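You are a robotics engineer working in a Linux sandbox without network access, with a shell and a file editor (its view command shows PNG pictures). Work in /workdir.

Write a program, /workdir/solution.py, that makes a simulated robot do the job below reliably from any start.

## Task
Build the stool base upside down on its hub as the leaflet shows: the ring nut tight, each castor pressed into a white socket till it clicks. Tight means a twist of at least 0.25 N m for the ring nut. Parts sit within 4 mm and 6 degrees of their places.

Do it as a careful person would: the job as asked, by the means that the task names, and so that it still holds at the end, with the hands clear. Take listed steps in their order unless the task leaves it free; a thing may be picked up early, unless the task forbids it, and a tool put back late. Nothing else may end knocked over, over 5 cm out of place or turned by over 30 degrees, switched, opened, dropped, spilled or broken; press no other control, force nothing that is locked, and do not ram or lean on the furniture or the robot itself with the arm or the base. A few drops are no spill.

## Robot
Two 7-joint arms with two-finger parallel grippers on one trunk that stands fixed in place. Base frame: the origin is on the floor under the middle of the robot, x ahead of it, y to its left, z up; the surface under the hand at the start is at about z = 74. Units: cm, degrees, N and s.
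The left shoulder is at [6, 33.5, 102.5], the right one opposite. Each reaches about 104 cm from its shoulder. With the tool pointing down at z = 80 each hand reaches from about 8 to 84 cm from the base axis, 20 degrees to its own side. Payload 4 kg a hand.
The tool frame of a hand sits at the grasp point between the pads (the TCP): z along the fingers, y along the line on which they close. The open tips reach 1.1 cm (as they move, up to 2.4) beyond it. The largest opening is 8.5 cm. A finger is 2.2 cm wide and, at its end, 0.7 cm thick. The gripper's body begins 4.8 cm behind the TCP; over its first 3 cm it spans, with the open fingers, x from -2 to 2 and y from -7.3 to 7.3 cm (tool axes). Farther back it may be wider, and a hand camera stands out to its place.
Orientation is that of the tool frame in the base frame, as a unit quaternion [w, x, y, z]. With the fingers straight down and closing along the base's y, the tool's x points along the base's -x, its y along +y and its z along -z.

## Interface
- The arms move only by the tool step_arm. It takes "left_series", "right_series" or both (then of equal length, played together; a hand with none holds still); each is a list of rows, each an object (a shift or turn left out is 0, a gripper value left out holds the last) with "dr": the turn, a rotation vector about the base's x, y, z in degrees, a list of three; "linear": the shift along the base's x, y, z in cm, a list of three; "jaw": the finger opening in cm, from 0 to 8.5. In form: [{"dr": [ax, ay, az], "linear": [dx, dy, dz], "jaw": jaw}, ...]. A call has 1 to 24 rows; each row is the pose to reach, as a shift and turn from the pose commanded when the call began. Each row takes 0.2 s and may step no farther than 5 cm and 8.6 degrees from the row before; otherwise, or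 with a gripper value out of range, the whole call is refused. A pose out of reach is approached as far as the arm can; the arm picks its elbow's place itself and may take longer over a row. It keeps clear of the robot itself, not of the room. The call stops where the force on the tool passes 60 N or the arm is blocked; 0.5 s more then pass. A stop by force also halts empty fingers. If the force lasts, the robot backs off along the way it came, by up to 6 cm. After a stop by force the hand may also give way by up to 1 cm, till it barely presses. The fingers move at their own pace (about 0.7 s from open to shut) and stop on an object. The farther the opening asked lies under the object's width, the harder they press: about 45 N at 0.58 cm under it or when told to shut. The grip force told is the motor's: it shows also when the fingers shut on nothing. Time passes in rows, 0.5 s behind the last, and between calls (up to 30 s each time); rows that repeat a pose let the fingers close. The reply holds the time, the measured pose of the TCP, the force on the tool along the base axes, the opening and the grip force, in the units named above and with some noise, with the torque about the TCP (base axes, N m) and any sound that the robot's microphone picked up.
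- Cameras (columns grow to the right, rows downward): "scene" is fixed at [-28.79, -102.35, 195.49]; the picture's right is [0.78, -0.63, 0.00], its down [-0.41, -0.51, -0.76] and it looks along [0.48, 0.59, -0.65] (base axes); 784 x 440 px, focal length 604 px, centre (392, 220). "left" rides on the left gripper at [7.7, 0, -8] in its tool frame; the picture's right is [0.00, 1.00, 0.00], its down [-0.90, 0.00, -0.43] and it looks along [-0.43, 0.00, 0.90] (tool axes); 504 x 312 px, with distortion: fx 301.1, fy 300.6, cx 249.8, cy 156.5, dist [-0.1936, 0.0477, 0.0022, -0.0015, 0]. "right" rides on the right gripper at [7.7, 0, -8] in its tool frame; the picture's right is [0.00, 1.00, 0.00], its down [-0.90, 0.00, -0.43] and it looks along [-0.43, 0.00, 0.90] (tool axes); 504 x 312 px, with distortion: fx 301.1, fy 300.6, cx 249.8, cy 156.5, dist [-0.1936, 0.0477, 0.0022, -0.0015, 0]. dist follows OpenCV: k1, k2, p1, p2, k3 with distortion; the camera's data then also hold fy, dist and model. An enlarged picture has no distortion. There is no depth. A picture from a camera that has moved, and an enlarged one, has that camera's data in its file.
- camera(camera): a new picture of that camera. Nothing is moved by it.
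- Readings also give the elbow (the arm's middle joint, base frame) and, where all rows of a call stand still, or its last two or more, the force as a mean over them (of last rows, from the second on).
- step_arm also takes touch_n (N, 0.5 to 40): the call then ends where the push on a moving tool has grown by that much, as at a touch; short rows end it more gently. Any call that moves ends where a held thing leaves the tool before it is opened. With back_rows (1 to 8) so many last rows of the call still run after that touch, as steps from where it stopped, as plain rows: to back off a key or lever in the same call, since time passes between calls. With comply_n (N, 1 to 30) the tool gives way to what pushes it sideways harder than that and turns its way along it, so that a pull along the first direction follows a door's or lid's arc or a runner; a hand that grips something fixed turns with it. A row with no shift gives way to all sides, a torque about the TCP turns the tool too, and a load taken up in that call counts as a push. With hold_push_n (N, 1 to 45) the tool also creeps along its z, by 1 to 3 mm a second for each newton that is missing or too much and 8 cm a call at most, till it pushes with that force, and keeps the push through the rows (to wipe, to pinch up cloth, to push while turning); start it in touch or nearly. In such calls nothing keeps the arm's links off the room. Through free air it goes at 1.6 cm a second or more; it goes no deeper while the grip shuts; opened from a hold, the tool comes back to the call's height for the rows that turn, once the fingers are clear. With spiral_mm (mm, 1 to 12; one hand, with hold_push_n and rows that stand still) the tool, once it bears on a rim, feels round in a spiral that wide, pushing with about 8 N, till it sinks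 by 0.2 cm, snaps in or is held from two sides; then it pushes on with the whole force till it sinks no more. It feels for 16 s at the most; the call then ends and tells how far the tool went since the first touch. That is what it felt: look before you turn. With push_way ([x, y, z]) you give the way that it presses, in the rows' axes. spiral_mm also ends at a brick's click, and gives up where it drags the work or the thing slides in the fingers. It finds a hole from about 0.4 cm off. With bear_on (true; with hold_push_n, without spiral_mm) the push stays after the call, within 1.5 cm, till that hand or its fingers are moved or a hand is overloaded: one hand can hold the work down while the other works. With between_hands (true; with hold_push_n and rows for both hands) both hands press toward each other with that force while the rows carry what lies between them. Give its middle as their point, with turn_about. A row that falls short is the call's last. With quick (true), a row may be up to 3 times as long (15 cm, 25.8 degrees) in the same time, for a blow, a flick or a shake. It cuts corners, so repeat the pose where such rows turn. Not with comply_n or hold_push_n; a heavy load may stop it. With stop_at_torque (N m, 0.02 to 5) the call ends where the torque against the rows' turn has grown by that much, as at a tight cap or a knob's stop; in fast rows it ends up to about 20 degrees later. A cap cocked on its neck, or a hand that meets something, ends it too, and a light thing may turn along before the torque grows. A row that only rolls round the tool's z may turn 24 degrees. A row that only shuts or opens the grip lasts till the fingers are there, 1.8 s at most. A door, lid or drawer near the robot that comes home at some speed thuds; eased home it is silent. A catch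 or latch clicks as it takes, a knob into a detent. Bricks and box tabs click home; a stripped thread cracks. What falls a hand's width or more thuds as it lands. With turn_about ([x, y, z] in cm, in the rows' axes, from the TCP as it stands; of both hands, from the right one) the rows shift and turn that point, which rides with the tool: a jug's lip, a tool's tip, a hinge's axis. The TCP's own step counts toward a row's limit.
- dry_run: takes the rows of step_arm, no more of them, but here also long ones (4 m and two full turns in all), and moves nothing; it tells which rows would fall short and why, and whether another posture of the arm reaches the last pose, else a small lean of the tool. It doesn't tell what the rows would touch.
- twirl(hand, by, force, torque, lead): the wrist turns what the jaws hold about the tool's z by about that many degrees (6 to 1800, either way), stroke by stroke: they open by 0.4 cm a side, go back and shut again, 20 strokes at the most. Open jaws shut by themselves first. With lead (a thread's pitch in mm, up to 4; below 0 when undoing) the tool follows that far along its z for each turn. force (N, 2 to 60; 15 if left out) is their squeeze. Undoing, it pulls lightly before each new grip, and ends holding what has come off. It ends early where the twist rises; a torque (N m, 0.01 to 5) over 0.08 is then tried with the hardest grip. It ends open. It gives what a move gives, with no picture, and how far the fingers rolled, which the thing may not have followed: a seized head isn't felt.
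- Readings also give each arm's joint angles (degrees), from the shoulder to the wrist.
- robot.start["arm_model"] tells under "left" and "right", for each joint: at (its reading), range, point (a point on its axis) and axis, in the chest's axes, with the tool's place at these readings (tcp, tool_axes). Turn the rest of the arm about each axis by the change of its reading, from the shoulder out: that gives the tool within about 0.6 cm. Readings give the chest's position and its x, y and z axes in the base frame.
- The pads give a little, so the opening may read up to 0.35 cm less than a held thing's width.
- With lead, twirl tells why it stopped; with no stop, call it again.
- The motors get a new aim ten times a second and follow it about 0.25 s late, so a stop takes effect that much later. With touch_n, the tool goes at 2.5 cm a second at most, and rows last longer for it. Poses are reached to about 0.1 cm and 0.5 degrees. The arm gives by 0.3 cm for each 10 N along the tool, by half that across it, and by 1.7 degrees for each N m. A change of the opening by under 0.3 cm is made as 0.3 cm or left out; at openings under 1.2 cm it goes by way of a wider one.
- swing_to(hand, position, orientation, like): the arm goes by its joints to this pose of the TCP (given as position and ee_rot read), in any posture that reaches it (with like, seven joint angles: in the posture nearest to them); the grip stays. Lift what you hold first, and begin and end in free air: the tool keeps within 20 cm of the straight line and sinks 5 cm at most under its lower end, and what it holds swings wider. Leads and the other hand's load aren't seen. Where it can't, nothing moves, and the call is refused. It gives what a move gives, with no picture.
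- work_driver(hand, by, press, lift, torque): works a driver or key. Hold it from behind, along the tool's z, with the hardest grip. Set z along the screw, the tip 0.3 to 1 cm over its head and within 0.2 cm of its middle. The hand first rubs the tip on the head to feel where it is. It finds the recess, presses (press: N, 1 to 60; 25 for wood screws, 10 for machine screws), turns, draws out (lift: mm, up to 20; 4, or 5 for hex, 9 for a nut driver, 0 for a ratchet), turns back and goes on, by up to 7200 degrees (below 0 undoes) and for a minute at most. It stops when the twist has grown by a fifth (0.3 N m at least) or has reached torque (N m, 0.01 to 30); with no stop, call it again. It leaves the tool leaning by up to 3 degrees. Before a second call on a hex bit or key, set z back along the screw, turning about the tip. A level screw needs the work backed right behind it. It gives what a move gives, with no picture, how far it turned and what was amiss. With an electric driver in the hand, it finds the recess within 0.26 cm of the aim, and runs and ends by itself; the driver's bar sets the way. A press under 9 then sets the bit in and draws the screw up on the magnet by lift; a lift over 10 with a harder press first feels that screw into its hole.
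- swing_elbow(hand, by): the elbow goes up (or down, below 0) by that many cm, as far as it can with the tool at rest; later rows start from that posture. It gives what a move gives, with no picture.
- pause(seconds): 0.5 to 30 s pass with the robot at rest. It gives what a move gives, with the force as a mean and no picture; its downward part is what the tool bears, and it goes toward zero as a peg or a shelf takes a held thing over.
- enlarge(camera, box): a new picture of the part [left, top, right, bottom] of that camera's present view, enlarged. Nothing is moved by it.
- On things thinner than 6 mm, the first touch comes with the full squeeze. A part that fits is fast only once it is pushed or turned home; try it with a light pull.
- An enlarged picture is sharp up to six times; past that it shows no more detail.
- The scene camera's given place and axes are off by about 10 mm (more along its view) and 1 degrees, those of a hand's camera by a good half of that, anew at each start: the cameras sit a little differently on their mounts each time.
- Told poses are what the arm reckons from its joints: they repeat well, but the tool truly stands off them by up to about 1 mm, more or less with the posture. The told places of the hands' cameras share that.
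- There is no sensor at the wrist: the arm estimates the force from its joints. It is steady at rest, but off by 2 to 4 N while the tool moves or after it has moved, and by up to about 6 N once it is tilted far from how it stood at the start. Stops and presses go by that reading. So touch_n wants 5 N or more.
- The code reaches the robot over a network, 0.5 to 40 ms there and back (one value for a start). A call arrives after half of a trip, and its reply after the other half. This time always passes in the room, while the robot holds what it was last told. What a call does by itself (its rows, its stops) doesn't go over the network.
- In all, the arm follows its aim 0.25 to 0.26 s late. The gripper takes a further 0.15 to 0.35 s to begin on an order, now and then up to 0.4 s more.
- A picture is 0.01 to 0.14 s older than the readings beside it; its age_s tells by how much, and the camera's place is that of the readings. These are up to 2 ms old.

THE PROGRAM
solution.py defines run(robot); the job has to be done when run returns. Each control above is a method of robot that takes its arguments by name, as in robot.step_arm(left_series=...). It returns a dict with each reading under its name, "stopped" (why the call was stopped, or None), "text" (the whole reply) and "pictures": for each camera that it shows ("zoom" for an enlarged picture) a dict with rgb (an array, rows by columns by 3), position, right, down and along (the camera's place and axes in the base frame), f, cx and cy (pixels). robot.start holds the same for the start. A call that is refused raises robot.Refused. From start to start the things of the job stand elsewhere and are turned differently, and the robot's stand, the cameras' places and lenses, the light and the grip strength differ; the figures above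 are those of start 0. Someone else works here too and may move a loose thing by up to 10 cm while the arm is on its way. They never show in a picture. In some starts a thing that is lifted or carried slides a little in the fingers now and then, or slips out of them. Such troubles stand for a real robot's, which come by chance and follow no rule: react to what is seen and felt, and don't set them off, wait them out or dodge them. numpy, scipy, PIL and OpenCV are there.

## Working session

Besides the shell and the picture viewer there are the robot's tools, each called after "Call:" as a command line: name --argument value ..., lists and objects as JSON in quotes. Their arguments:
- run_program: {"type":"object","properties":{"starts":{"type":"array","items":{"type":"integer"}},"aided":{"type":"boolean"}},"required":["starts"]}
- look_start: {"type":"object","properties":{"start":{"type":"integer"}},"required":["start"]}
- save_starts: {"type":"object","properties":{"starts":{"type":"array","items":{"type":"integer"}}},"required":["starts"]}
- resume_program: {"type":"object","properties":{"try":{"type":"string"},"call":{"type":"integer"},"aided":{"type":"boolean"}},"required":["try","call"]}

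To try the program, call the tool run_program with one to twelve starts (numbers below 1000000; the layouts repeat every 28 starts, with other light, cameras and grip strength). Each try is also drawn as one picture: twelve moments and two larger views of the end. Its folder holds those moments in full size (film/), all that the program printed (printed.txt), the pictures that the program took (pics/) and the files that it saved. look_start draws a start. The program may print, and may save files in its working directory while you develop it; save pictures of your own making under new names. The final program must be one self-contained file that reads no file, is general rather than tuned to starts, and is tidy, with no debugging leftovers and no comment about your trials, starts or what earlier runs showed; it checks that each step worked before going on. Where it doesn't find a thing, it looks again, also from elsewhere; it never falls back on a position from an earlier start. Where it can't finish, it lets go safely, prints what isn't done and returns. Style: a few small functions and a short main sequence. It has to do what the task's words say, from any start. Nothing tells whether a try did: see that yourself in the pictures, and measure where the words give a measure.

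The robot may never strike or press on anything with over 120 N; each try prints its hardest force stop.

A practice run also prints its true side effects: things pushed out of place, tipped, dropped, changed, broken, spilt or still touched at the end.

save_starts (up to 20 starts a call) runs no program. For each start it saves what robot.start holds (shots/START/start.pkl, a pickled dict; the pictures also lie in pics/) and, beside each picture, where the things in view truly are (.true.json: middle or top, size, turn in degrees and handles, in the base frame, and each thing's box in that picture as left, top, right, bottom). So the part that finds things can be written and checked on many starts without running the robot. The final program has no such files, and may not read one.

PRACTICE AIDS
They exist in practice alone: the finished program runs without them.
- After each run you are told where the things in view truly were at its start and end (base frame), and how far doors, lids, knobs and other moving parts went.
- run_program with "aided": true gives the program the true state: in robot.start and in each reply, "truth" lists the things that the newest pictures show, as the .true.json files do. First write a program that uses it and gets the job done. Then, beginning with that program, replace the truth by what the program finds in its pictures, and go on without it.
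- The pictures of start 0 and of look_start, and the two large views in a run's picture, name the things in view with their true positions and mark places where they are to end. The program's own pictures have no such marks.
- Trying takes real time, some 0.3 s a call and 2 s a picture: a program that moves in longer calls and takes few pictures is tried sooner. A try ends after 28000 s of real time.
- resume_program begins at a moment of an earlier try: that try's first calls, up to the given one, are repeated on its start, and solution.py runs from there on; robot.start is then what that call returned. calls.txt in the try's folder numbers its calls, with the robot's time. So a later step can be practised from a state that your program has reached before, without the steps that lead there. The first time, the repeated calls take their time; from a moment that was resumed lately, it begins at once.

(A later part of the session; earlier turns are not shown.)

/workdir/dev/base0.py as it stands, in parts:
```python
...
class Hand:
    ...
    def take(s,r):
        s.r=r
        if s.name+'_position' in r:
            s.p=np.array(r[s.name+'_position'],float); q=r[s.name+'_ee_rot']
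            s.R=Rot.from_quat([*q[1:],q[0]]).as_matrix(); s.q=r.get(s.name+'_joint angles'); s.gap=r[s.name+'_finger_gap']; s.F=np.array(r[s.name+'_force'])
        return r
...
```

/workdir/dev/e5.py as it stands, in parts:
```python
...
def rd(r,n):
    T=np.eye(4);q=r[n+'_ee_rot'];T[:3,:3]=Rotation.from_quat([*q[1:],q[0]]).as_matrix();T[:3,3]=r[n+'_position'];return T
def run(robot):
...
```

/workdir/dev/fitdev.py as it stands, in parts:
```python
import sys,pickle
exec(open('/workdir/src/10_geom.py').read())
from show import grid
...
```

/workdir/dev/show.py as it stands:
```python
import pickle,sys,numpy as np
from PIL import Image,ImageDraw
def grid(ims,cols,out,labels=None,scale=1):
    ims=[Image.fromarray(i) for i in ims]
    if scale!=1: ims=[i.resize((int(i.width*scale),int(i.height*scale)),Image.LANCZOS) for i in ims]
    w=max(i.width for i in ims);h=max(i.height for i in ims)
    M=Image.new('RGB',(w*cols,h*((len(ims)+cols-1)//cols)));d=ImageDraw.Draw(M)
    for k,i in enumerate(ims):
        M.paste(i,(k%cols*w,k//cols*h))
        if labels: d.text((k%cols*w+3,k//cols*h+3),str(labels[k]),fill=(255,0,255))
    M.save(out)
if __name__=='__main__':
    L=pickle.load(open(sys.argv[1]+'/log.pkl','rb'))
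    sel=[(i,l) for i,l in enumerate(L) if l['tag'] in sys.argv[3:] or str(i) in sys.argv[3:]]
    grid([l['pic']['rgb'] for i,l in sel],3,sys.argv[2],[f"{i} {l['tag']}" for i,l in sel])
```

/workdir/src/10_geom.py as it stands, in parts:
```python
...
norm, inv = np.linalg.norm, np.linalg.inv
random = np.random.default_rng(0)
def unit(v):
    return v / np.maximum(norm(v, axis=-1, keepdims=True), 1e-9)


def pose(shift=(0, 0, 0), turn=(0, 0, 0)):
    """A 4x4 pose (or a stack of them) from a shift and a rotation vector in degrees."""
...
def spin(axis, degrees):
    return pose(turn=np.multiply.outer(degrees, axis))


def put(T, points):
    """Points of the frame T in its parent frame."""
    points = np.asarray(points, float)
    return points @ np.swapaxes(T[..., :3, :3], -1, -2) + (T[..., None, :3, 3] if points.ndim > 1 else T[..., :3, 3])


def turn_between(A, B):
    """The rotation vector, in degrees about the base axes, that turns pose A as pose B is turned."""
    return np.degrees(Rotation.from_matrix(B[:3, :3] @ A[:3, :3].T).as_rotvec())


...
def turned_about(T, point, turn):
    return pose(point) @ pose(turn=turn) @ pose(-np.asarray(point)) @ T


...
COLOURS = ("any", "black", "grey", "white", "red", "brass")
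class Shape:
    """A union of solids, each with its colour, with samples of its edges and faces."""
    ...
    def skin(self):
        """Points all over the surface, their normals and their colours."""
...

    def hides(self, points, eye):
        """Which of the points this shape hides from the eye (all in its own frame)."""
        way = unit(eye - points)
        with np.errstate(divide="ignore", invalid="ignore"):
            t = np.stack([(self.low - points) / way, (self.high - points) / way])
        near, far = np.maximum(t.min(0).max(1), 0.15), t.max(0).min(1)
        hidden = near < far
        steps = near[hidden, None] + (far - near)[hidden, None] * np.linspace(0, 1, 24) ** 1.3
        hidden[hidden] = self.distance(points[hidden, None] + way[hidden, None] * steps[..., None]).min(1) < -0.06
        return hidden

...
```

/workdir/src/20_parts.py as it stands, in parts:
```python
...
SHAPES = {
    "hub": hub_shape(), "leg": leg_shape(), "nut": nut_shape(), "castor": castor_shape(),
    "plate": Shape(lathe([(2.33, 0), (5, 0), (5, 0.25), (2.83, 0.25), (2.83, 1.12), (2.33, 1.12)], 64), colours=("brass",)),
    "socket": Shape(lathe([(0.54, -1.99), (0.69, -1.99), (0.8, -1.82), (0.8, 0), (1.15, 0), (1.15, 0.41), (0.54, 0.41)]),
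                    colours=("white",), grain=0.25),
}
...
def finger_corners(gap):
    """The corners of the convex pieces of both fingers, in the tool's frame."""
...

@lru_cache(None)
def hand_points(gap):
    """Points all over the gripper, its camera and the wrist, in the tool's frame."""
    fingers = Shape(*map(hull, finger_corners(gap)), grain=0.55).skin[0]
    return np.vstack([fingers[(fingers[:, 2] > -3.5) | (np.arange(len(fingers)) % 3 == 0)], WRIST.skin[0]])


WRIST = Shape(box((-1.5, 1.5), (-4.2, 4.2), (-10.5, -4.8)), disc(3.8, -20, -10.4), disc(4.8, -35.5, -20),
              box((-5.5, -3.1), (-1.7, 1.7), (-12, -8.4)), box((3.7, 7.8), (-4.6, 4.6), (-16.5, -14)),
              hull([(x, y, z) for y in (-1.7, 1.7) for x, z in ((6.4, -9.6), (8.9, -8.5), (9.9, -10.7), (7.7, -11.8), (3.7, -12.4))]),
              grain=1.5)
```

Call:
run_program --starts '[1,2,3,4,5,6,7,8,9,10,11,12]' --aided true

```text
start 1: the program ran to its end; ended at 134 s after 64 calls; force stops 0; side effects: none; picture: runs/010_start1/film.png
truly, at the start (base frame, cm): stool leg middle [50.2, 44.8, 77.8], turned 90.0 degrees; white socket middle [78.6, -13.6, 76.1], turned -70.0 degrees; stool leg middle [56.3, 44.8, 77.8], turned 90.0 degrees; white socket middle [71.6, -15.7, 76.1], turned 69.0 degrees; stool leg middle [62.4, 44.8, 77.8], turned 90.0 degrees; white socket middle [83.1, -13.5, 76.1], turned -175.0 degrees; stool leg middle [84.5, 25.9, 76.8], turned -90.0 degrees; white socket middle [77.7, -37.4, 75.2], turned 62.0 degrees; stool leg middle [78.1, 47.1, 76.8], turned 30.0 degrees; white socket middle [76.5, -32.4, 76.1], turned 171.0 degrees; clamp plate middle [53.0, -14.5, 75.4], turned -8.0 degrees; stool castor middle [45.5, -35.7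, 76.0], turned 44.0 degrees; stool castor middle [60.1, -25.9, 76.9], turned -13.0 degrees; stool castor middle [62.3, -2.9, 76.9], turned -70.0 degrees; stool castor middle [68.7, -22.5, 76.9], turned -94.0 degrees; stool castor middle [65.1, -37.0, 76.0], turned -124.0 degrees
truly, at the end (base frame, cm): stool leg middle [50.2, 44.8, 77.8], turned 90.0 degrees; white socket middle [78.6, -13.6, 76.1], turned -70.0 degrees; stool leg middle [56.3, 44.8, 77.8], turned 90.0 degrees; white socket middle [71.6, -15.7, 76.1], turned 69.0 degrees; stool leg middle [62.4, 44.8, 77.8], turned 90.0 degrees; white socket middle [83.1, -13.5, 76.1], turned -175.0 degrees; stool leg middle [84.5, 25.9, 76.8], turned -90.0 degrees; white socket middle [77.7, -37.4, 75.2], turned 62.0 degrees; stool leg middle [78.1, 47.1, 76.8], turned 30.0 degrees; white socket middle [76.5, -32.4, 76.1], turned 171.0 degrees; clamp plate middle [53.0, -14.5, 75.4], turned -8.0 degrees; stool castor middle [45.5, -35.7, 76.0], turned 44.0 degrees; stool castor middle [60.1, -25.9, 76.9], turned -13.0 degrees; stool castor middle [62.3, -2.9, 76.9], turned -70.0 degrees; stool castor middle [68.7, -22.5, 76.9], turned -94.0 degrees; stool castor middle [65.1, -37.0, 76.0], turned -124.0 degrees
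125

start 2: the program ran to its end; ended at 156 s after 64 calls; force stops 0; side effects: none; picture: runs/010_start2/film.png
truly, at the start (base frame, cm): stool leg middle [50.6, 30.2, 76.8], turned 86.0 degrees; white socket middle [59.8, -34.9, 76.1], turned -95.0 degrees; stool leg middle [56.3, 34.8, 77.8], turned 90.0 degrees; white socket middle [63.7, -34.8, 76.1], turned -73.0 degrees; stool leg middle [62.4, 34.8, 77.8], turned 90.0 degrees; white socket middle [82.2, -34.6, 76.1], turned 33.0 degrees; stool leg middle [68.5, 34.8, 77.8], turned 90.0 degrees; white socket middle [47.9, -45.6, 75.2], turned -170.0 degrees; stool leg middle [83.0, 29.7, 76.8], turned 120.0 degrees; white socket middle [72.4, -48.9, 75.2], turned 168.0 degrees; clamp plate middle [50.3, -19.0, 75.4], turned -83.0 degrees; stool castor middle [61.1, -12.5, 76.9], turned -32.0 degrees; stool castor middle [53.1, -34.8, 77.8], turned 126.0 degrees; stool castor middle [58.1, -48.1, 76.0], turned -3.0 degrees; stool castor middle [65.6, -29.2, 76.9], turned 108.0 degrees; stool castor middle [77.7, -47.7, 76.0], turned 71.0 degrees
truly, at the end (base frame, cm): stool leg middle [50.6, 30.2, 76.8], turned 86.0 degrees; white socket middle [59.8, -34.9, 76.1], turned -95.0 degrees; stool leg middle [56.3, 34.8, 77.8], turned 90.0 degrees; white socket middle [63.7, -34.8, 76.1], turned -73.0 degrees; stool leg middle [62.4, 34.8, 77.8], turned 90.0 degrees; white socket middle [82.2, -34.6, 76.1], turned 33.0 degrees; stool leg middle [68.5, 34.8, 77.8], turned 90.0 degrees; white socket middle [47.9, -45.6, 75.2], turned -170.0 degrees; stool leg middle [83.0, 29.7, 76.8], turned 120.0 degrees; white socket middle [72.4, -48.9, 75.2], turned 168.0 degrees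; clamp plate middle [50.3, -19.0, 75.4], turned -83.0 degrees; stool castor middle [61.1, -12.5, 76.9], turned -32.0 degrees; stool castor middle [53.1, -34.8, 77.8], turned 126.0 degrees; stool castor middle [58.1, -48.1, 76.0], turned -3.0 degrees; stool castor middle [65.6, -29.2, 76.9], turned 108.0 degrees; stool castor middle [77.7, -47.7, 76.0], turned 71.0 degrees
146

start 3: the program ran to its end; ended at 157 s after 64 calls; force stops 0; side effects: none; picture: runs/010_start3/film.png
truly, at the start (base frame, cm): stool leg middle [50.2, 34.8, 77.8], turned 90.0 degrees; white socket middle [67.7, -22.4, 76.1], turned -1.0 degrees; stool leg middle [56.3, 34.8, 77.8], turned 90.0 degrees; white socket middle [73.2, -22.2, 76.1], turned 102.0 degrees; stool leg middle [62.4, 34.8, 77.8], turned 90.0 degrees; white socket middle [68.7, -27.1, 76.1], turned -97.0 degrees; stool leg middle [81.0, 14.3, 76.8], turned -135.0 degrees; white socket middle [79.5, -41.6, 76.1], turned -6.0 degrees; stool leg middle [73.8, 35.4, 77.8], turned 76.0 degrees; white socket middle [63.6, -15.9, 76.1], turned -63.0 degrees; clamp plate middle [54.5, -22.8, 75.4], turned -90.0 degrees; stool castor middle [61.4, -9.5, 76.9], turned -12.0 degrees; stool castor middle [56.3, -32.0, 77.8], turned -63.0 degrees; stool castor middle [67.2, -46.5, 76.0], turned -171.0 degrees; stool castor middle [81.2, -33.2, 76.9], turned 58.0 degrees; stool castor middle [64.8, -35.5, 76.9], turned -29.0 degrees
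truly, at the end (base frame, cm): stool leg middle [50.2, 34.8, 77.8], turned 90.0 degrees; white socket middle [67.7, -22.4, 76.1], turned -1.0 degrees; stool leg middle [56.3, 34.8, 77.8], turned 90.0 degrees; white socket middle [73.2, -22.2, 76.1], turned 102.0 degrees; stool leg middle [62.4, 34.8, 77.8], turned 90.0 degrees; white socket middle [68.7, -27.1, 76.1], turned -97.0 degrees; stool leg middle [81.0, 14.3, 76.8], turned -135.0 degrees; white socket middle [79.5, -41.6, 76.1], turned -6.0 degrees; stool leg middle [73.8, 35.4, 77.8], turned 76.0 degrees; white socket middle [63.6, -15.9, 76.1], turned -63.0 degrees; clamp plate middle [54.5, -22.8, 75.4], turned -90.0 degrees; stool castor middle [61.4, -9.5, 76.9], turned -12.0 degrees; stool castor middle [56.3, -32.0, 77.8], turned -63.0 degrees; stool castor middle [67.2, -46.5, 76.0], turned -171.0 degrees; stool castor middle [81.2, -33.2, 76.9], turned 58.0 degrees; stool castor middle [64.8, -35.5, 76.9], turned -29.0 degrees
143

start 4: the program ran to its end; ended at 156 s after 64 calls; force stops 0; side effects: none; picture: runs/010_start4/film.png
truly, at the start (base frame, cm): stool leg middle [47.7, 30.6, 77.4], turned 66.0 degrees; white socket middle [78.2, -33.4, 76.1], turned -119.0 degrees; stool leg middle [56.3, 29.8, 77.8], turned 90.0 degrees; white socket middle [76.5, -25.5, 76.1], turned 34.0 degrees; stool leg middle [63.6, 24.1, 76.8], turned -103.0 degrees; white socket middle [84.2, -27.4, 76.1], turned -139.0 degrees; stool leg middle [84.7, 21.2, 76.8], turned 72.0 degrees; white socket middle [77.8, -44.5, 76.1], turned -10.0 degrees; stool leg middle [74.6, 29.8, 77.8], turned 90.0 degrees; white socket middle [83.0, -46.1, 76.1], turned -156.0 degrees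; clamp plate middle [54.5, -27.8, 75.4], turned -90.0 degrees; stool castor middle [51.8, -52.4, 77.2], turned -170.0 degrees; stool castor middle [46.4, -51.5, 76.0], turned 48.0 degrees; stool castor middle [66.3, -51.0, 76.1], turned -122.0 degrees; stool castor middle [58.8, -38.2, 78.4], turned 0.0 degrees; stool castor middle [45.9, -37.8, 76.0], turned -111.0 degrees
truly, at the end (base frame, cm): stool leg middle [47.7, 30.6, 77.4], turned 66.0 degrees; white socket middle [78.2, -33.4, 76.1], turned -119.0 degrees; stool leg middle [56.3, 29.8, 77.8], turned 90.0 degrees; white socket middle [76.5, -25.5, 76.1], turned 34.0 degrees; stool leg middle [63.6, 24.1, 76.8], turned -103.0 degrees; white socket middle [84.2, -27.4, 76.1], turned -139.0 degrees; stool leg middle [84.7, 21.2, 76.8], turned 72.0 degrees; white socket middle [77.8, -44.5, 76.1], turned -10.0 degrees; stool leg middle [74.6, 29.8, 77.8], turned 90.0 degrees; white socket middle [83.0, -46.1, 76.1], turned -156.0 degrees; clamp plate middle [54.5, -27.8, 75.4], turned -90.0 degrees; stool castor middle [51.8, -52.4, 77.2], turned -170.0 degrees; stool castor middle [46.4, -51.5, 76.0], turned 48.0 degrees; stool castor middle [66.3, -51.0, 76.1], turned -122.0 degrees; stool castor middle [58.8, -38.2, 78.4], turned 0.0 degrees; stool castor middle [45.9, -37.8, 76.0], turned -111.0 degrees
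147

start 5: the program ran to its end; ended at 155 s after 64 calls; force stops 0; side effects: none; picture: runs/010_start5/film.png
truly, at the start (base frame, cm): stool leg middle [49.3, 20.6, 76.8], turned 94.0 degrees; white socket middle [73.2, -28.5, 76.1], turned -90.0 degrees; stool leg middle [56.3, 29.8, 77.8], turned 90.0 degrees; white socket middle [78.0, -34.7, 76.1], turned -123.0 degrees; stool leg middle [62.4, 29.8, 77.8], turned 90.0 degrees; white socket middle [83.8, -40.2, 76.1], turned 150.0 degrees; stool leg middle [82.2, 6.7, 76.8], turned -47.0 degrees; white socket middle [82.7, -53.1, 75.2], turned 135.0 degrees; stool leg middle [73.9, 26.3, 76.8], turned 147.0 degrees; white socket middle [75.6, -50.5, 74.9], turned 8.0 degrees; clamp plate middle [51.5, -26.1, 75.4], turned 90.0 degrees; stool castor middle [60.8, -52.8, 76.0], turned 26.0 degrees; stool castor middle [63.2, -16.1, 76.9], turned 49.0 degrees; stool castor middle [70.3, -43.7, 76.9], turned 101.0 degrees; stool castor middle [61.2, -37.9, 76.9], turned 94.0 degrees; stool castor middle [54.4, -50.9, 76.1], turned -85.0 degrees
truly, at the end (base frame, cm): stool leg middle [49.3, 20.6, 76.8], turned 94.0 degrees; white socket middle [73.2, -28.5, 76.1], turned -90.0 degrees; stool leg middle [56.3, 29.8, 77.8], turned 90.0 degrees; white socket middle [78.0, -34.7, 76.1], turned -123.0 degrees; stool leg middle [62.4, 29.8, 77.8], turned 90.0 degrees; white socket middle [83.8, -40.2, 76.1], turned 150.0 degrees; stool leg middle [82.2, 6.7, 76.8], turned -47.0 degrees; white socket middle [82.7, -53.1, 75.2], turned 135.0 degrees; stool leg middle [73.9, 26.3, 76.8], turned 147.0 degrees; white socket middle [75.6, -50.5, 74.9], turned 8.0 degrees; clamp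 plate middle [51.5, -26.1, 75.4], turned 90.0 degrees; stool castor middle [60.8, -52.8, 76.0], turned 26.0 degrees; stool castor middle [63.2, -16.1, 76.9], turned 49.0 degrees; stool castor middle [70.3, -43.7, 76.9], turned 101.0 degrees; stool castor middle [61.2, -37.9, 76.9], turned 94.0 degrees; stool castor middle [54.4, -50.9, 76.1], turned -85.0 degrees
149

start 6: the program ran to its end; ended at 135 s after 64 calls; force stops 0; side effects: none; picture: runs/010_start6/film.png
truly, at the start (base frame, cm): stool leg middle [50.2, 44.8, 77.8], turned 90.0 degrees; white socket middle [76.7, -12.3, 76.1], turned 129.0 degrees; stool leg middle [56.3, 44.8, 77.8], turned 90.0 degrees; white socket middle [73.5, -20.3, 76.1], turned -28.0 degrees; stool leg middle [62.4, 44.8, 77.8], turned 90.0 degrees; white socket middle [68.7, -24.5, 76.1], turned 135.0 degrees; stool leg middle [81.1, 23.9, 76.8], turned -75.0 degrees; white socket middle [63.8, -7.9, 76.1], turned -91.0 degrees; stool leg middle [75.7, 42.7, 76.8], turned 132.0 degrees; white socket middle [78.7, -31.9, 76.1], turned -94.0 degrees; clamp plate middle [55.4, -12.2, 75.4], turned -88.0 degrees; stool castor middle [59.6, -39.9, 77.2], turned 56.0 degrees; stool castor middle [51.8, -23.2, 78.4], turned 0.0 degrees; stool castor middle [72.1, -30.3, 77.2], turned -148.0 degrees; stool castor middle [58.8, -23.2, 78.4], turned 0.0 degrees; stool castor middle [66.6, -35.2, 76.1], turned -146.0 degrees
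truly, at the end (base frame, cm): stool leg middle [50.2, 44.8, 77.8], turned 90.0 degrees; white socket middle [76.7, -12.3, 76.1], turned 129.0 degrees; stool leg middle [56.3, 44.8, 77.8], turned 90.0 degrees; white socket middle [73.5, -20.3, 76.1], turned -28.0 degrees; stool leg middle [62.4, 44.8, 77.8], turned 90.0 degrees; white socket middle [68.7, -24.5, 76.1], turned 135.0 degrees; stool leg middle [81.1, 23.9, 76.8], turned -75.0 degrees; white socket middle [63.8, -7.9, 76.1], turned -91.0 degrees; stool leg middle [75.7, 42.7, 76.8], turned 132.0 degrees; white socket middle [78.7, -31.9, 76.1], turned -94.0 degrees; clamp plate middle [55.4, -12.2, 75.4], turned -88.0 degrees; stool castor middle [59.6, -39.9, 77.2], turned 56.0 degrees; stool castor middle [51.8, -23.2, 78.4], turned 0.0 degrees; stool castor middle [72.1, -30.3, 77.2], turned -148.0 degrees; stool castor middle [58.8, -23.2, 78.4], turned 0.0 degrees; stool castor middle [66.6, -35.2, 76.1], turned -146.0 degrees
126

start 7: the program ran to its end; ended at 133 s after 64 calls; force stops 0; side effects: none; picture: runs/010_start7/film.png
truly, at the start (base frame, cm): stool leg middle [50.2, 44.8, 77.8], turned 90.0 degrees; white socket middle [78.7, -19.2, 76.1], turned -83.0 degrees; stool leg middle [56.3, 44.8, 77.8], turned 90.0 degrees; white socket middle [71.5, -20.9, 76.1], turned -154.0 degrees; stool leg middle [62.4, 44.8, 77.8], turned 90.0 degrees; white socket middle [82.9, -23.7, 76.1], turned 156.0 degrees; stool leg middle [81.4, 35.4, 76.8], turned -106.0 degrees; white socket middle [82.1, -32.7, 76.1], turned 72.0 degrees; stool leg middle [68.8, 37.9, 76.8], turned 88.0 degrees; white socket middle [66.5, -42.2, 74.9], turned 110.0 degrees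; clamp plate middle [54.5, -12.8, 75.4], turned -90.0 degrees; stool castor middle [53.8, -37.8, 76.0], turned -174.0 degrees; stool castor middle [63.5, -45.1, 76.0], turned 119.0 degrees; stool castor middle [58.8, -30.5, 78.4], turned 0.0 degrees; stool castor middle [63.4, -23.2, 76.9], turned 139.0 degrees; stool castor middle [66.4, -36.9, 77.2], turned 176.0 degrees
truly, at the end (base frame, cm): stool leg middle [50.2, 44.8, 77.8], turned 90.0 degrees; white socket middle [78.7, -19.2, 76.1], turned -83.0 degrees; stool leg middle [56.3, 44.8, 77.8], turned 90.0 degrees; white socket middle [71.5, -20.9, 76.1], turned -154.0 degrees; stool leg middle [62.4, 44.8, 77.8], turned 90.0 degrees; white socket middle [82.9, -23.7, 76.1], turned 156.0 degrees; stool leg middle [81.4, 35.4, 76.8], turned -106.0 degrees; white socket middle [82.1, -32.7, 76.1], turned 72.0 degrees; stool leg middle [68.8, 37.9, 76.8], turned 88.0 degrees; white socket middle [66.5, -42.2, 74.9], turned 110.0 degrees; clamp plate middle [54.5, -12.8, 75.4], turned -90.0 degrees; stool castor middle [53.8, -37.8, 76.0], turned -174.0 degrees; stool castor middle [63.5, -45.1, 76.0], turned 119.0 degrees; stool castor middle [58.8, -30.5, 78.4], turned 0.0 degrees; stool castor middle [63.4, -23.2, 76.9], turned 139.0 degrees; stool castor middle [66.4, -36.9, 77.2], turned 176.0 degrees
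126

start 8: the program ran to its end; ended at 132 s after 64 calls; force stops 0; side effects: none; picture: runs/010_start8/film.png
truly, at the start (base frame, cm): stool leg middle [50.2, 44.8, 77.8], turned 90.0 degrees; white socket middle [77.3, -16.5, 76.1], turned -93.0 degrees; stool leg middle [56.3, 44.8, 77.8], turned 90.0 degrees; white socket middle [82.6, -18.9, 76.1], turned -139.0 degrees; stool leg middle [62.4, 44.8, 77.8], turned 90.0 degrees; white socket middle [71.5, -18.1, 76.1], turned 161.0 degrees; stool leg middle [68.5, 44.8, 77.8], turned 90.0 degrees; white socket middle [77.5, -38.4, 75.2], turned 120.0 degrees; stool leg middle [76.3, 46.2, 77.9], turned 115.0 degrees; white socket middle [67.6, -38.1, 75.2], turned -120.0 degrees; clamp plate middle [54.5, -12.8, 75.4], turned -90.0 degrees; stool castor middle [64.9, -6.9, 76.9], turned -71.0 degrees; stool castor middle [45.1, -22.3, 76.1], turned 164.0 degrees; stool castor middle [56.9, -34.9, 76.0], turned -35.0 degrees; stool castor middle [75.3, -11.6, 76.9], turned 74.0 degrees; stool castor middle [66.9, -28.0, 76.9], turned -3.0 degrees
truly, at the end (base frame, cm): stool leg middle [50.2, 44.8, 77.8], turned 90.0 degrees; white socket middle [77.3, -16.5, 76.1], turned -93.0 degrees; stool leg middle [56.3, 44.8, 77.8], turned 90.0 degrees; white socket middle [82.6, -18.9, 76.1], turned -139.0 degrees; stool leg middle [62.4, 44.8, 77.8], turned 90.0 degrees; white socket middle [71.5, -18.1, 76.1], turned 161.0 degrees; stool leg middle [68.5, 44.8, 77.8], turned 90.0 degrees; white socket middle [77.5, -38.4, 75.2], turned 120.0 degrees; stool leg middle [76.3, 46.2, 77.9], turned 115.0 degrees; white socket middle [67.6, -38.1, 75.2], turned -120.0 degrees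; clamp plate middle [54.5, -12.8, 75.4], turned -90.0 degrees; stool castor middle [64.9, -6.9, 76.9], turned -71.0 degrees; stool castor middle [45.1, -22.3, 76.1], turned 164.0 degrees; stool castor middle [56.9, -34.9, 76.0], turned -35.0 degrees; stool castor middle [75.3, -11.6, 76.9], turned 74.0 degrees; stool castor middle [66.9, -28.0, 76.9], turned -3.0 degrees
130

start 9: the program ran to its end; ended at 125 s after 64 calls; force stops 0; side effects: none; picture: runs/010_start9/film.png
truly, at the start (base frame, cm): stool leg middle [50.2, 44.8, 77.8], turned 90.0 degrees; white socket middle [73.2, -13.5, 76.1], turned -90.0 degrees; stool leg middle [56.3, 44.8, 77.8], turned 90.0 degrees; white socket middle [78.3, -13.9, 76.1], turned -153.0 degrees; stool leg middle [62.4, 44.8, 77.8], turned 90.0 degrees; white socket middle [69.5, -24.9, 76.1], turned -169.0 degrees; stool leg middle [67.3, 39.4, 76.8], turned 92.0 degrees; white socket middle [61.8, -37.5, 75.2], turned 12.0 degrees; stool leg middle [81.9, 43.8, 77.3], turned 128.0 degrees; white socket middle [66.4, -38.0, 75.2], turned -100.0 degrees; clamp plate middle [50.4, -10.3, 75.4], turned -124.0 degrees; stool castor middle [63.3, -6.7, 76.9], turned 75.0 degrees; stool castor middle [57.3, 1.1, 76.9], turned 58.0 degrees; stool castor middle [52.0, -26.3, 78.2], turned 84.0 degrees; stool castor middle [80.3, -24.7, 76.9], turned 121.0 degrees; stool castor middle [77.9, -36.7, 76.0], turned 97.0 degrees
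truly, at the end (base frame, cm): stool leg middle [50.2, 44.8, 77.8], turned 90.0 degrees; white socket middle [73.2, -13.5, 76.1], turned -90.0 degrees; stool leg middle [56.3, 44.8, 77.8], turned 90.0 degrees; white socket middle [78.3, -13.9, 76.1], turned -153.0 degrees; stool leg middle [62.4, 44.8, 77.8], turned 90.0 degrees; white socket middle [69.5, -24.9, 76.1], turned -169.0 degrees; stool leg middle [67.3, 39.4, 76.8], turned 92.0 degrees; white socket middle [61.8, -37.5, 75.2], turned 12.0 degrees; stool leg middle [81.9, 43.8, 77.3], turned 128.0 degrees; white socket middle [66.4, -38.0, 75.2], turned -100.0 degrees; clamp plate middle [50.4, -10.3, 75.4], turned -124.0 degrees; stool castor middle [63.3, -6.7, 76.9], turned 75.0 degrees; stool castor middle [57.3, 1.1, 76.9], turned 58.0 degrees; stool castor middle [52.0, -26.3, 78.2], turned 84.0 degrees; stool castor middle [80.3, -24.7, 76.9], turned 121.0 degrees; stool castor middle [77.9, -36.7, 76.0], turned 97.0 degrees
126

start 10: the program ran to its end; ended at 134 s after 64 calls; force stops 0; side effects: none; picture: runs/010_start10/film.png
truly, at the start (base frame, cm): stool leg middle [50.2, 44.8, 77.8], turned 90.0 degrees; white socket middle [77.2, -18.7, 76.1], turned -50.0 degrees; stool leg middle [56.3, 44.8, 77.8], turned 90.0 degrees; white socket middle [74.4, -12.7, 76.1], turned -61.0 degrees; stool leg middle [62.4, 44.8, 77.8], turned 90.0 degrees; white socket middle [84.4, -23.9, 76.1], turned 161.0 degrees; stool leg middle [68.5, 44.8, 77.8], turned 90.0 degrees; white socket middle [61.1, -2.2, 76.1], turned -133.0 degrees; stool leg middle [79.5, 38.4, 76.8], turned 88.0 degrees; white socket middle [70.6, -32.3, 76.1], turned -117.0 degrees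; clamp plate middle [54.5, -12.8, 75.4], turned -90.0 degrees; stool castor middle [56.0, -35.2, 76.0], turned -146.0 degrees; stool castor middle [63.5, -40.4, 76.0], turned 125.0 degrees; stool castor middle [79.9, -36.5, 76.0], turned -77.0 degrees; stool castor middle [58.8, -23.2, 78.4], turned 0.0 degrees; stool castor middle [47.0, -25.1, 76.5], turned 160.0 degrees
truly, at the end (base frame, cm): stool leg middle [50.2, 44.8, 77.8], turned 90.0 degrees; white socket middle [77.2, -18.7, 76.1], turned -50.0 degrees; stool leg middle [56.3, 44.8, 77.8], turned 90.0 degrees; white socket middle [74.4, -12.7, 76.1], turned -61.0 degrees; stool leg middle [62.4, 44.8, 77.8], turned 90.0 degrees; white socket middle [84.4, -23.9, 76.1], turned 161.0 degrees; stool leg middle [68.5, 44.8, 77.8], turned 90.0 degrees; white socket middle [61.1, -2.2, 76.1], turned -133.0 degrees; stool leg middle [79.5, 38.4, 76.8], turned 88.0 degrees; white socket middle [70.6, -32.3, 76.1], turned -117.0 degrees; clamp plate middle [54.5, -12.8, 75.4], turned -90.0 degrees; stool castor middle [56.0, -35.2, 76.0], turned -146.0 degrees; stool castor middle [63.5, -40.4, 76.0], turned 125.0 degrees; stool castor middle [79.9, -36.5, 76.0], turned -77.0 degrees; stool castor middle [58.8, -23.2, 78.4], turned 0.0 degrees; stool castor middle [47.0, -25.1, 76.5], turned 160.0 degrees
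130

start 11: the program ran to its end; ended at 155 s after 64 calls; force stops 0; side effects: none; picture: runs/010_start11/film.png
truly, at the start (base frame, cm): stool leg middle [48.4, 19.6, 76.6], turned -108.0 degrees; white socket middle [75.1, -26.1, 76.1], turned -139.0 degrees; stool leg middle [56.3, 29.8, 77.8], turned 90.0 degrees; white socket middle [79.1, -35.8, 76.1], turned -57.0 degrees; stool leg middle [62.4, 29.8, 77.8], turned 90.0 degrees; white socket middle [83.2, -31.0, 76.1], turned 23.0 degrees; stool leg middle [68.5, 29.8, 77.8], turned 90.0 degrees; white socket middle [75.8, -47.0, 76.1], turned -152.0 degrees; stool leg middle [85.0, 28.8, 76.6], turned -25.0 degrees; white socket middle [63.6, -51.4, 75.2], turned -21.0 degrees; clamp plate middle [52.1, -24.5, 75.4], turned -132.0 degrees; stool castor middle [55.0, -53.9, 76.0], turned 116.0 degrees; stool castor middle [47.5, -48.8, 76.3], turned -89.0 degrees; stool castor middle [76.8, -53.7, 76.0], turned -178.0 degrees; stool castor middle [58.8, -38.2, 78.4], turned 0.0 degrees; stool castor middle [63.5, -21.7, 76.9], turned -71.0 degrees
truly, at the end (base frame, cm): stool leg middle [48.4, 19.6, 76.6], turned -108.0 degrees; white socket middle [75.1, -26.1, 76.1], turned -139.0 degrees; stool leg middle [56.3, 29.8, 77.8], turned 90.0 degrees; white socket middle [79.1, -35.8, 76.1], turned -57.0 degrees; stool leg middle [62.4, 29.8, 77.8], turned 90.0 degrees; white socket middle [83.2, -31.0, 76.1], turned 23.0 degrees; stool leg middle [68.5, 29.8, 77.8], turned 90.0 degrees; white socket middle [75.8, -47.0, 76.1], turned -152.0 degrees; stool leg middle [85.0, 28.8, 76.6], turned -25.0 degrees; white socket middle [63.6, -51.4, 75.2], turned -21.0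 degrees; clamp plate middle [52.1, -24.5, 75.4], turned -132.0 degrees; stool castor middle [55.0, -53.9, 76.0], turned 116.0 degrees; stool castor middle [47.5, -48.8, 76.3], turned -89.0 degrees; stool castor middle [76.8, -53.7, 76.0], turned -178.0 degrees; stool castor middle [58.8, -38.2, 78.4], turned 0.0 degrees; stool castor middle [63.5, -21.7, 76.9], turned -71.0 degrees
144

start 12: the program ran to its end; ended at 134 s after 64 calls; force stops 0; side effects: none; picture: runs/010_start12/film.png
truly, at the start (base frame, cm): stool leg middle [50.2, 39.8, 77.8], turned 90.0 degrees; white socket middle [72.1, -16.2, 76.1], turned -12.0 degrees; stool leg middle [56.3, 39.8, 77.8], turned 90.0 degrees; white socket middle [84.2, -20.9, 76.1], turned 96.0 degrees; stool leg middle [62.4, 39.8, 77.8], turned 90.0 degrees; white socket middle [77.0, -16.1, 76.1], turned -108.0 degrees; stool leg middle [69.6, 30.4, 76.8], turned -103.0 degrees; white socket middle [66.9, -33.8, 76.1], turned 100.0 degrees; stool leg middle [82.2, 3.6, 76.8], turned -91.0 degrees; white socket middle [73.5, -33.4, 76.1], turned 134.0 degrees; clamp plate middle [50.8, -15.7, 75.4], turned 146.0 degrees; stool castor middle [50.5, -41.3, 76.0], turned 154.0 degrees; stool castor middle [45.1, -29.3, 76.0], turned 111.0 degrees; stool castor middle [79.0, -38.9, 76.6], turned -104.0 degrees; stool castor middle [60.5, -25.9, 76.9], turned -29.0 degrees; stool castor middle [60.7, -41.1, 77.1], turned 68.0 degrees
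truly, at the end (base frame, cm): stool leg middle [50.2, 39.8, 77.8], turned 90.0 degrees; white socket middle [72.1, -16.2, 76.1], turned -12.0 degrees; stool leg middle [56.3, 39.8, 77.8], turned 90.0 degrees; white socket middle [84.2, -20.9, 76.1], turned 96.0 degrees; stool leg middle [62.4, 39.8, 77.8], turned 90.0 degrees; white socket middle [77.0, -16.1, 76.1], turned -108.0 degrees; stool leg middle [69.6, 30.4, 76.8], turned -103.0 degrees; white socket middle [66.9, -33.8, 76.1], turned 100.0 degrees; stool leg middle [82.2, 3.6, 76.8], turned -91.0 degrees; white socket middle [73.5, -33.4, 76.1], turned 134.0 degrees; clamp plate middle [50.8, -15.7, 75.4], turned 146.0 degrees; stool castor middle [50.5, -41.3, 76.0], turned 154.0 degrees; stool castor middle [45.1, -29.3, 76.0], turned 111.0 degrees; stool castor middle [79.0, -38.9, 76.6], turned -104.0 degrees; stool castor middle [60.5, -25.9, 76.9], turned -29.0 degrees; stool castor middle [60.7, -41.1, 77.1], turned 68.0 degrees
131
```

```bash
cd /workdir
cat > src/40_view.py <<'E'
# ---------------------------------------------------------------- pictures

class View:
    """What a hand's camera shows, joined from enlarged pictures, with the fingers masked."""

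    def __init__(self, hand, tiles):
        self.hand, self.tool, self.gap = hand, hand.pose, round(hand.gap, 1)
        axes = np.transpose([tiles[0][key] for key in ("right", "down", "along")])
        self.told = pose(tiles[0]["position"], Rotation.from_matrix(axes).as_rotvec(degrees=True))
        self.f = tiles[0]["f"]
        corners = np.array([(np.array([(0, 0), t["rgb"].shape[1::-1]]) - (t["cx"], t["cy"])) * self.f / t["f"] for t in tiles])
        self.centre = -corners[:, 0].min(0) - 0.5
        self.size = np.round(corners[:, 1].max(0) - corners[:, 0].min(0)).astype(int)
        rgb, shown = np.zeros((*self.size[::-1], 3), np.float32), np.zeros(self.size[::-1], bool)
        for tile in tiles:
            scale = self.f / tile["f"]
            warp = np.c_[scale * np.eye(2), self.centre - scale * (np.array([tile["cx"], tile["cy"]]) - 0.5)]
            part = cv2.warpAffine(np.dstack([tile["rgb"], np.ones(tile["rgb"].shape[:2])]).astype(np.float32), warp, self.size)
            new, part = part[..., 3] > 0.99, part[..., :3]
            both = shown & new & (part.min(2) > 15)
            rgb[new] = part[new] * (np.median(rgb[both] / part[both]) if both.any() else 1)
            shown |= new
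        self.image = cv2.GaussianBlur(np.sqrt(rgb * 255), (0, 0), 1)
        self.shown = cv2.erode(shown.astype(np.uint8), np.ones((9, 9)), borderValue=0)
        self.clear, self.tables = self.shown.copy(), {}
        for piece in finger_corners(self.gap):
            self.mask(put(self.tool, piece))

    @property
    def camera(self):
        return self.told @ self.hand.mount

    def pixels(self, seen):
        """The pixels of points in the camera's frame."""
        return seen[..., :2] / np.maximum(seen[..., 2:], 1) * self.f + self.centre

    def mask(self, corners):
        """Leave a convex thing out of the coarse search."""
        outline = cv2.convexHull(self.pixels(put(inv(self.camera), corners)).astype(np.int32))
        cv2.fillConvexPoly(self.clear, outline, 0)
        cv2.polylines(self.clear, [outline], True, 0, int(self.f / 50))

    def table(self, level):
        """Maps at 1 / 2**level size of edges in eight directions and of each colour; the imaginary part counts what is seen."""
        if level not in self.tables:
            image, fine = self.image, max(level - 2, 0)
            for _ in range(fine):
                image = cv2.pyrDown(image)
            gx, gy = (cv2.Sobel(image, -1, *k) / 8 for k in ((1, 0), (0, 1)))
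            xx, yy, xy = (gx * gx).sum(2), (gy * gy).sum(2), (gx * gy).sum(2)
            way, strength = np.arctan2(2 * xy, xx - yy) / 2, (xx + yy) / (xx + yy + 40)
            step = 2 ** (level - fine)
            edges = np.array([cv2.GaussianBlur(cv2.dilate(strength * np.cos(way - k * np.pi / 8) ** 8, np.ones((step + 1,) * 2))
                                               [::step, ::step], (0, 0), 0.7) for k in range(8)])
            colours = colour_maps(image[::step, ::step] ** 2 / self.hand.white)
            clear = self.clear[::2 ** level, ::2 ** level]
            maps = (np.concatenate([edges - edges.mean(0), colours]) + 1j) * clear
            self.tables[level] = np.pad(maps.astype(np.complex64), ((0, 0), (MARGIN, MARGIN), (MARGIN, MARGIN)))
        return self.tables[level]

    def nearest_edges(self, at, across, reach):
        """From each pixel, how far along its line the likeliest edge is, and how clear that is."""
        steps = np.arange(-reach - 2, reach + 3)
        line = at[:, None] + across[:, None] * steps[:, None]
        profile = sum(cv2.remap(self.image, *np.float32(line + aside * across[:, None, ::-1] * (1, -1)).transpose(2, 0, 1),
                                cv2.INTER_LINEAR, borderMode=cv2.BORDER_REPLICATE) for aside in (-1.5, 0, 1.5))
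        slope = norm(profile[:, 2:] - profile[:, :-2], axis=2) / 6
        a, b, c = slope[:, :-2], slope[:, 1:-1], slope[:, 2:]
        off = steps[2:-2] + np.clip((a - c) / np.minimum(2 * (a - 2 * b + c), -1e-6), -0.5, 0.5)
        strength = np.where((b >= a) & (b >= c) & (b > 1.5), b / (b + 5), 0)
        best = np.arange(len(at)), (strength * np.exp(-(off / (0.7 * reach)) ** 2)).argmax(1)
        return off[best], strength[best]


MARGIN = 32


def colour_maps(rgb):
    return np.zeros((len(COLOURS), *rgb.shape[:2]))


# ---------------------------------------------------------------- finding things

SIGHTS = np.array([(np.sqrt(1 - z * z) * np.cos(2.39996 * k), np.sqrt(1 - z * z) * np.sin(2.39996 * k), z)
                   for k, z in enumerate(np.linspace(-0.995, 0.995, 160))])
EDGE_SAMPLES, FACE_SAMPLES = 48, 16


@lru_cache(None)
def template(shape, sight):
    """Samples of edges (place, direction, -1) and of faces (place, any direction, colour), seen from one side."""
    eye = shape.middle + 30 * SIGHTS[sight]
    edges = shape.edges[shape.outline(eye, shape.radius / 40), :6]
    points, normals, colours = shape.skin
    facing = np.flatnonzero(normals @ SIGHTS[sight] > random.uniform(0.3, 1, len(points)))
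    facing = random.permutation(facing)[:4 * FACE_SAMPLES]
    facing = np.resize(facing[~shape.hides(points[facing], eye)], FACE_SAMPLES)
    edges = edges[np.linspace(0, len(edges) - 1, EDGE_SAMPLES).astype(int)]
    return np.float32(np.r_[np.c_[edges, -np.ones(EDGE_SAMPLES)], np.c_[points[facing], normals[facing], colours[facing]]])


def lookups(shape, poses, view, tolerance):
    """A view's table at this tolerance, its scale, and where in it the samples of each pose fall."""
    M = np.float32(inv(view.camera) @ poses)
    middle, turn = put(M, shape.middle), M[:, :3, :3].transpose(0, 2, 1)
    level = int(np.clip(np.round(np.log2(tolerance * view.f / norm(middle[0]))), 1, 5))
    sights, which = np.unique((-np.einsum("nij,nj->ni", turn, middle) @ SIGHTS.T).argmax(1), return_inverse=True)
    samples = np.array([template(shape, sight) for sight in sights])[which]
    seen = put(M, samples[..., :3]).astype(np.float32)
    across = np.cross(samples[..., 3:6] @ turn, seen)
    way = np.round(np.arctan2(across[..., 1], across[..., 0]) * (8 / np.pi)).astype(int) % 8
    table = view.table(level)
    u, v = np.moveaxis(view.pixels(seen) / 2 ** level + MARGIN + 0.5, -1, 0).astype(int)
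    layer = np.where(samples[..., 6] < 0, way, 8 + samples[..., 6].astype(int))
    return table, 2 ** level, np.ravel_multi_index((layer, v, u), table.shape, mode="clip")


def rating(sums):
    return sums.real / (sums.imag + (EDGE_SAMPLES + FACE_SAMPLES) / 2)


def rate(shape, poses, views, tolerance):
    """How well each pose matches the views."""
    found = [lookups(shape, poses, view, tolerance) for view in views]
    return rating(sum(table.take(index).sum(1) for table, _, index in found))


def scan(shape, turns, places, views, tolerance):
    """The best of the turns at each place, and its rating."""
    best, ratings = np.zeros(len(places), int), np.zeros(len(places))
    cell = min(norm(view.camera[:3, 3] - places.mean(0)) for view in views) / 6
    cells = np.unique((places - places.min(0)) // cell, axis=0, return_inverse=True)[1].ravel()
    for k in range(cells.max() + 1):
        group = np.flatnonzero(cells == k)
        middle, sums = places[group].mean(0), np.zeros((len(group), len(turns)), np.complex64)
        for view in views:
            pixels = view.pixels(put(inv(view.camera), np.vstack([middle, places[group]])))
            if (abs(pixels[0] / view.size - 0.5) < 0.6).all():
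                table, scale, index = lookups(shape, pose(middle) @ turns, view, tolerance)
                shifts, which = np.unique(np.round((pixels[1:] - pixels[0]) / scale).astype(int) @ (1, table.shape[2]),
                                          return_inverse=True)
                sums += np.array([table.take(index + shift, mode="clip").sum(1) for shift in shifts])[which]
        best[group], ratings[group] = rating(sums).argmax(1), rating(sums).max(1)
    return pose(places) @ turns[best], ratings


def settle(shape, poses, views, tolerance, rounds=5):
    """The best pose that a random search finds round the given ones."""
    for size in tolerance * np.geomspace(1.3, 0.4, rounds):
        poses = poses[np.argsort(-rate(shape, poses, views, size))[:8]]
        steps = random.normal(size=(2, 240, 3)) * random.uniform(0.2, 1, (2, 240, 1)) * size
        steps[:, :8] = 0
        poses = poses[np.arange(240) % len(poses)] @ pose(shape.middle) @ pose(steps[0], steps[1] * 110 / shape.radius) @ pose(-shape.middle)
    return poses[rate(shape, poses, views, 0.4 * tolerance).argmax()]


def visible_edges(shape, T, view, others):
    """The samples of a shape's edges that are in the picture and hidden by nothing known."""
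    eye = view.camera[:3, 3]
    local_eye = put(inv(T), eye)
    edges = shape.edges[shape.outline(local_eye, max(3 * norm(local_eye - shape.middle) / view.f, shape.radius / 45))]
    u, v = np.clip(view.pixels(put(inv(view.camera) @ T, edges[:, :3])), 0, view.size - 1).astype(int).T
    edges = edges[view.shown[v, u] > 0]
    for other, place in [(fingers(view.gap), view.tool), *others]:
        edges = edges[~other.hides(put(inv(place) @ T, edges[:, :3]), put(inv(place), eye), 0.05)]
    return edges


def fit(shape, T, views, others=(), reach=0.25, trust=(1, 1, 1, 10, 10, 10), prior=None):
    """Draw a pose onto the edges of the views; also gives the share of its outline that lies on edges, and how much is seen."""
    prior = T if prior is None else prior
    stiffness = np.diag(1 / np.square(trust))
    for turn, span in enumerate(reach * 0.7 ** np.arange(7)):
        if turn % 4 == 0:
            samples = [(view, edges) for view in views if len(edges := visible_edges(shape, T, view, others)) > 5]
        middle = put(T, shape.middle)
        H, g = stiffness.copy(), stiffness @ np.r_[put(prior, shape.middle) - middle, turn_between(T, prior)]
        hits = []
        for view, edges in samples:
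            M = inv(view.camera) @ T
            seen = put(M, edges[:, :3])
            across, pixel = unit(np.cross(edges[:, 3:6] @ M[:3, :3].T, seen)[:, :2]), seen[:, 2] / view.f
            steps = max(3, int(span / pixel.mean()))
            off, strength = view.nearest_edges(view.pixels(seen), across, steps)
            normal = np.c_[across, -np.sum(across * seen[:, :2], 1) / seen[:, 2]] @ view.camera[:3, :3].T
            J = np.c_[normal, np.radians(np.cross(put(T, edges[:, :3]) - middle, normal))]
            weight = strength / (1 + (off / (0.3 * steps)) ** 2) ** 2 / (pixel + 0.04) ** 2
            H, g = H + J.T @ (J * weight[:, None]), g + J.T @ (weight * off * pixel)
            hits += list((abs(off) < np.maximum(1.3, 0.04 / pixel)) & (strength > 0.3))
        step = np.linalg.solve(H, g)
        T = pose(step[:3]) @ turned_about(T, middle, step[3:])
    return T, sum(hits) / (len(hits) + 5), len(hits)
E
python3 - <<'E'
import re
s=open('/workdir/src/10_geom.py').read()
s=s.replace('''    def hides(self, points, eye):''','''    def hides(self, points, eye, margin=-0.06):''').replace(".min(1) < -0.06\n",".min(1) < margin\n")
open('/workdir/src/10_geom.py','w').write(s)
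s=open('/workdir/src/20_parts.py').read()
s=s.replace('''@lru_cache(None)
def hand_points(gap):
    """Points all over the gripper, its camera and the wrist, in the tool's frame."""
    fingers = Shape(*map(hull, finger_corners(gap)), grain=0.55).skin[0]
    return np.vstack([fingers[(fingers[:, 2] > -3.5) | (np.arange(len(fingers)) % 3 == 0)], WRIST.skin[0]])
''','''@lru_cache(None)
def fingers(gap):
    return Shape(*map(hull, finger_corners(gap)), grain=0.55)


def hand_points(gap):
    """Points all over the gripper, its camera and the wrist, in the tool's frame."""
    points = fingers(round(gap, 1)).skin[0]
    return np.vstack([points[(points[:, 2] > -3.5) | (np.arange(len(points)) % 3 == 0)], WRIST.skin[0]])
''')
open('/workdir/src/20_parts.py','w').write(s)
E
cat > dev/lib.py <<'E'
import sys,pickle,time,glob,os
os.environ['OMP_NUM_THREADS']=os.environ['OPENBLAS_NUM_THREADS']='1'
for f in sorted(glob.glob('/workdir/src/*.py')): exec(compile(open(f).read(),f,'exec'))
from show import grid
cv2.setNumThreads(1)
np.set_printoptions(precision=2,suppress=True,linewidth=170)
class FH:
    def __init__(s,n): s.name=n;s.mount=np.eye(4);s.white=np.ones(3,np.float32)*255*200;s.gap=8.5
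def mkview(l,hands):
    h=hands[l['hand']];h.pose=l['T'];h.gap=l['gap']
    v=View(h,[{**p,'rgb':cv2.imdecode(p['rgb'],1)} for p in l['pics']]);v.tag=l['tag'];return v
def load(st):
    L,tr=pickle.load(open(glob.glob(f'/workdir/runs/0[01][09]_start{st}/log.pkl')[0],'rb'));hands={n:FH(n) for n in('left','right')}
    return L,tr,hands
def draw(v,items,crop=None,scale=1,others=()):
    im=np.clip(v.image**2/255,0,255).astype(np.uint8)
    if scale!=1: im=cv2.resize(im,None,fx=scale,fy=scale,interpolation=cv2.INTER_CUBIC)
    for sh,T,*c in items:
        e=visible_edges(sh,T,v,others)
        for q in v.pixels(put(inv(v.camera)@T,e[:,:3])): cv2.circle(im,tuple(np.round(((q+.5)*scale-.5)*16).astype(int)),11,c[0] if c else (0,255,0),-1,cv2.LINE_AA,4)
    if crop is not None:
        p,r=crop;c=put(inv(v.camera),p);q=(v.pixels(c)+.5)*scale;R=int(r*v.f/c[2]*scale);im=cv2.getRectSubPix(im,(2*R,2*R),tuple(map(float,q)))
    return im
def box_places(lo,hi,step): return np.stack(np.meshgrid(*[np.arange(a,b+1e-6,step) for a,b in zip(lo,hi)]),-1).reshape(-1,3)
E
cat > dev/t_hub.py <<'E'
from lib import *
S=SHAPES['hub'];turns=spin(Z,np.arange(-36,36,8.));ims=[]
for st in map(int,sys.argv[1:]):
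    L,tr,hands=load(st);t0=time.time()
    for l in L[:2]:
        v=mkview(l,hands);P,r=scan(S,turns,box_places((50,-30,78.3),(85,30,79.8),.7),[v],.45);i=np.argsort(-r)
        far=norm(P[:,:3,3]-P[i[0],:3,3],axis=1)>4
        T=settle(S,P[i[:8]],[v],.45);T,sup,n=fit(S,T,[v],trust=(1,1,1,2,2,10))
        print(st,l['hand'],'%.2f/%.2f'%(r.max(),r[far].max()),T[:3,3],turn_between(np.eye(4),T),'%.2f'%sup,n,'%.1fs'%(time.time()-t0));ims.append(cv2.resize(draw(v,[(S,T)],(T[:3,3],8),2),(300,300)))
grid(ims,5,'../v/a.png')
E
cd dev; python3 t_hub.py 0 1 2 3 4 5 6 7 8 9 10 11 12 15
```

```text
0 left 0.11/0.06 [68.35  7.12 78.89] [1.11 0.89 0.26] 0.84 287 1.1s
0 right 0.11/0.08 [67.64  6.86 78.88] [-0.95  0.7   0.06] 0.86 251 2.1s
1 left 0.10/0.07 [67.63 12.45 78.95] [0.03 0.12 0.68] 0.82 310 0.8s
1 right 0.09/0.08 [ 50.14 -17.46  79.32] [-3.27  2.54 37.21] 0.30 421 1.9s
2 left 0.10/0.06 [68.26  2.03 78.41] [0.67 1.51 0.45] 0.82 281 0.9s
2 right 0.12/0.08 [67.71  1.59 79.11] [0.11 0.05 0.62] 0.86 267 1.9s
3 left 0.11/0.09 [67.92  2.29 79.93] [0.13 0.15 0.73] 0.90 279 0.8s
3 right 0.11/0.11 [ 50.62 -24.43  79.62] [-0.37  5.97 12.38] 0.34 430 1.9s
4 left 0.11/0.08 [67.94 -2.77 78.35] [0.56 0.02 0.03] 0.84 261 0.8s
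4 right 0.12/0.10 [67.35 -4.68 79.67] [-1.01  0.24 -0.82] 0.91 303 1.8s
5 left 0.11/0.08 [67.54 -2.83 79.65] [ 0.03 -0.14 -0.26] 0.89 266 0.9s
5 right 0.13/0.08 [66.85 -2.87 78.57] [ 0.11 -0.13 -0.06] 0.85 291 1.9s
6 left 0.12/0.07 [67.87 12.86 79.32] [0.64 0.37 0.67] 0.81 306 0.8s
6 right 0.10/0.07 [ 52.1  -14.64  78.91] [-0.17  1.09 38.11] 0.39 397 1.9s
7 left 0.11/0.07 [67.2  12.32 79.23] [0.04 0.52 0.34] 0.82 315 0.8s
7 right 0.10/0.08 [ 51.18 -13.99  79.33] [-0.45 -9.64 25.37] 0.37 407 1.9s
8 left 0.12/0.06 [67.59 12.67 78.87] [0.61 0.14 0.79] 0.83 311 0.9s
8 right 0.10/0.07 [ 51.4  -15.2   80.12] [-2.1   2.17 36.9 ] 0.39 410 2.0s
9 left 0.12/0.07 [68.38 11.46 78.88] [-0.57 -0.32 -0.03] 0.84 306 0.8s
9 right 0.07/0.07 [66.9  12.92 78.49] [-0.39 -0.25  0.83] 0.83 133 1.8s
10 left 0.12/0.07 [67.54 11.31 78.6 ] [0.02 0.42 0.22] 0.82 305 0.9s
10 right 0.09/0.08 [ 50.38 -15.27  78.9 ] [ 8.89  4.68 17.23] 0.30 411 2.0s
11 left 0.10/0.07 [67.52 -2.2  78.29] [ 1.08  1.08 -0.15] 0.86 264 0.9s
11 right 0.10/0.10 [68.36 -2.76 78.37] [ 0.19  0.72 -0.29] 0.85 292 1.9s
12 left 0.11/0.06 [67.08  6.9  79.53] [0.26 1.1  0.24] 0.85 292 0.8s
12 right 0.12/0.08 [66.74  7.43 77.96] [-0.42  0.35  0.66] 0.78 244 1.8s
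15 left 0.09/0.07 [67.94 -8.16 78.27] [ 0.47  0.46 -0.38] 0.71 227 0.8s
15 right 0.12/0.07 [68.04 -8.01 78.81] [-0.07  0.28 -0.68] 0.83 297 1.9s
```

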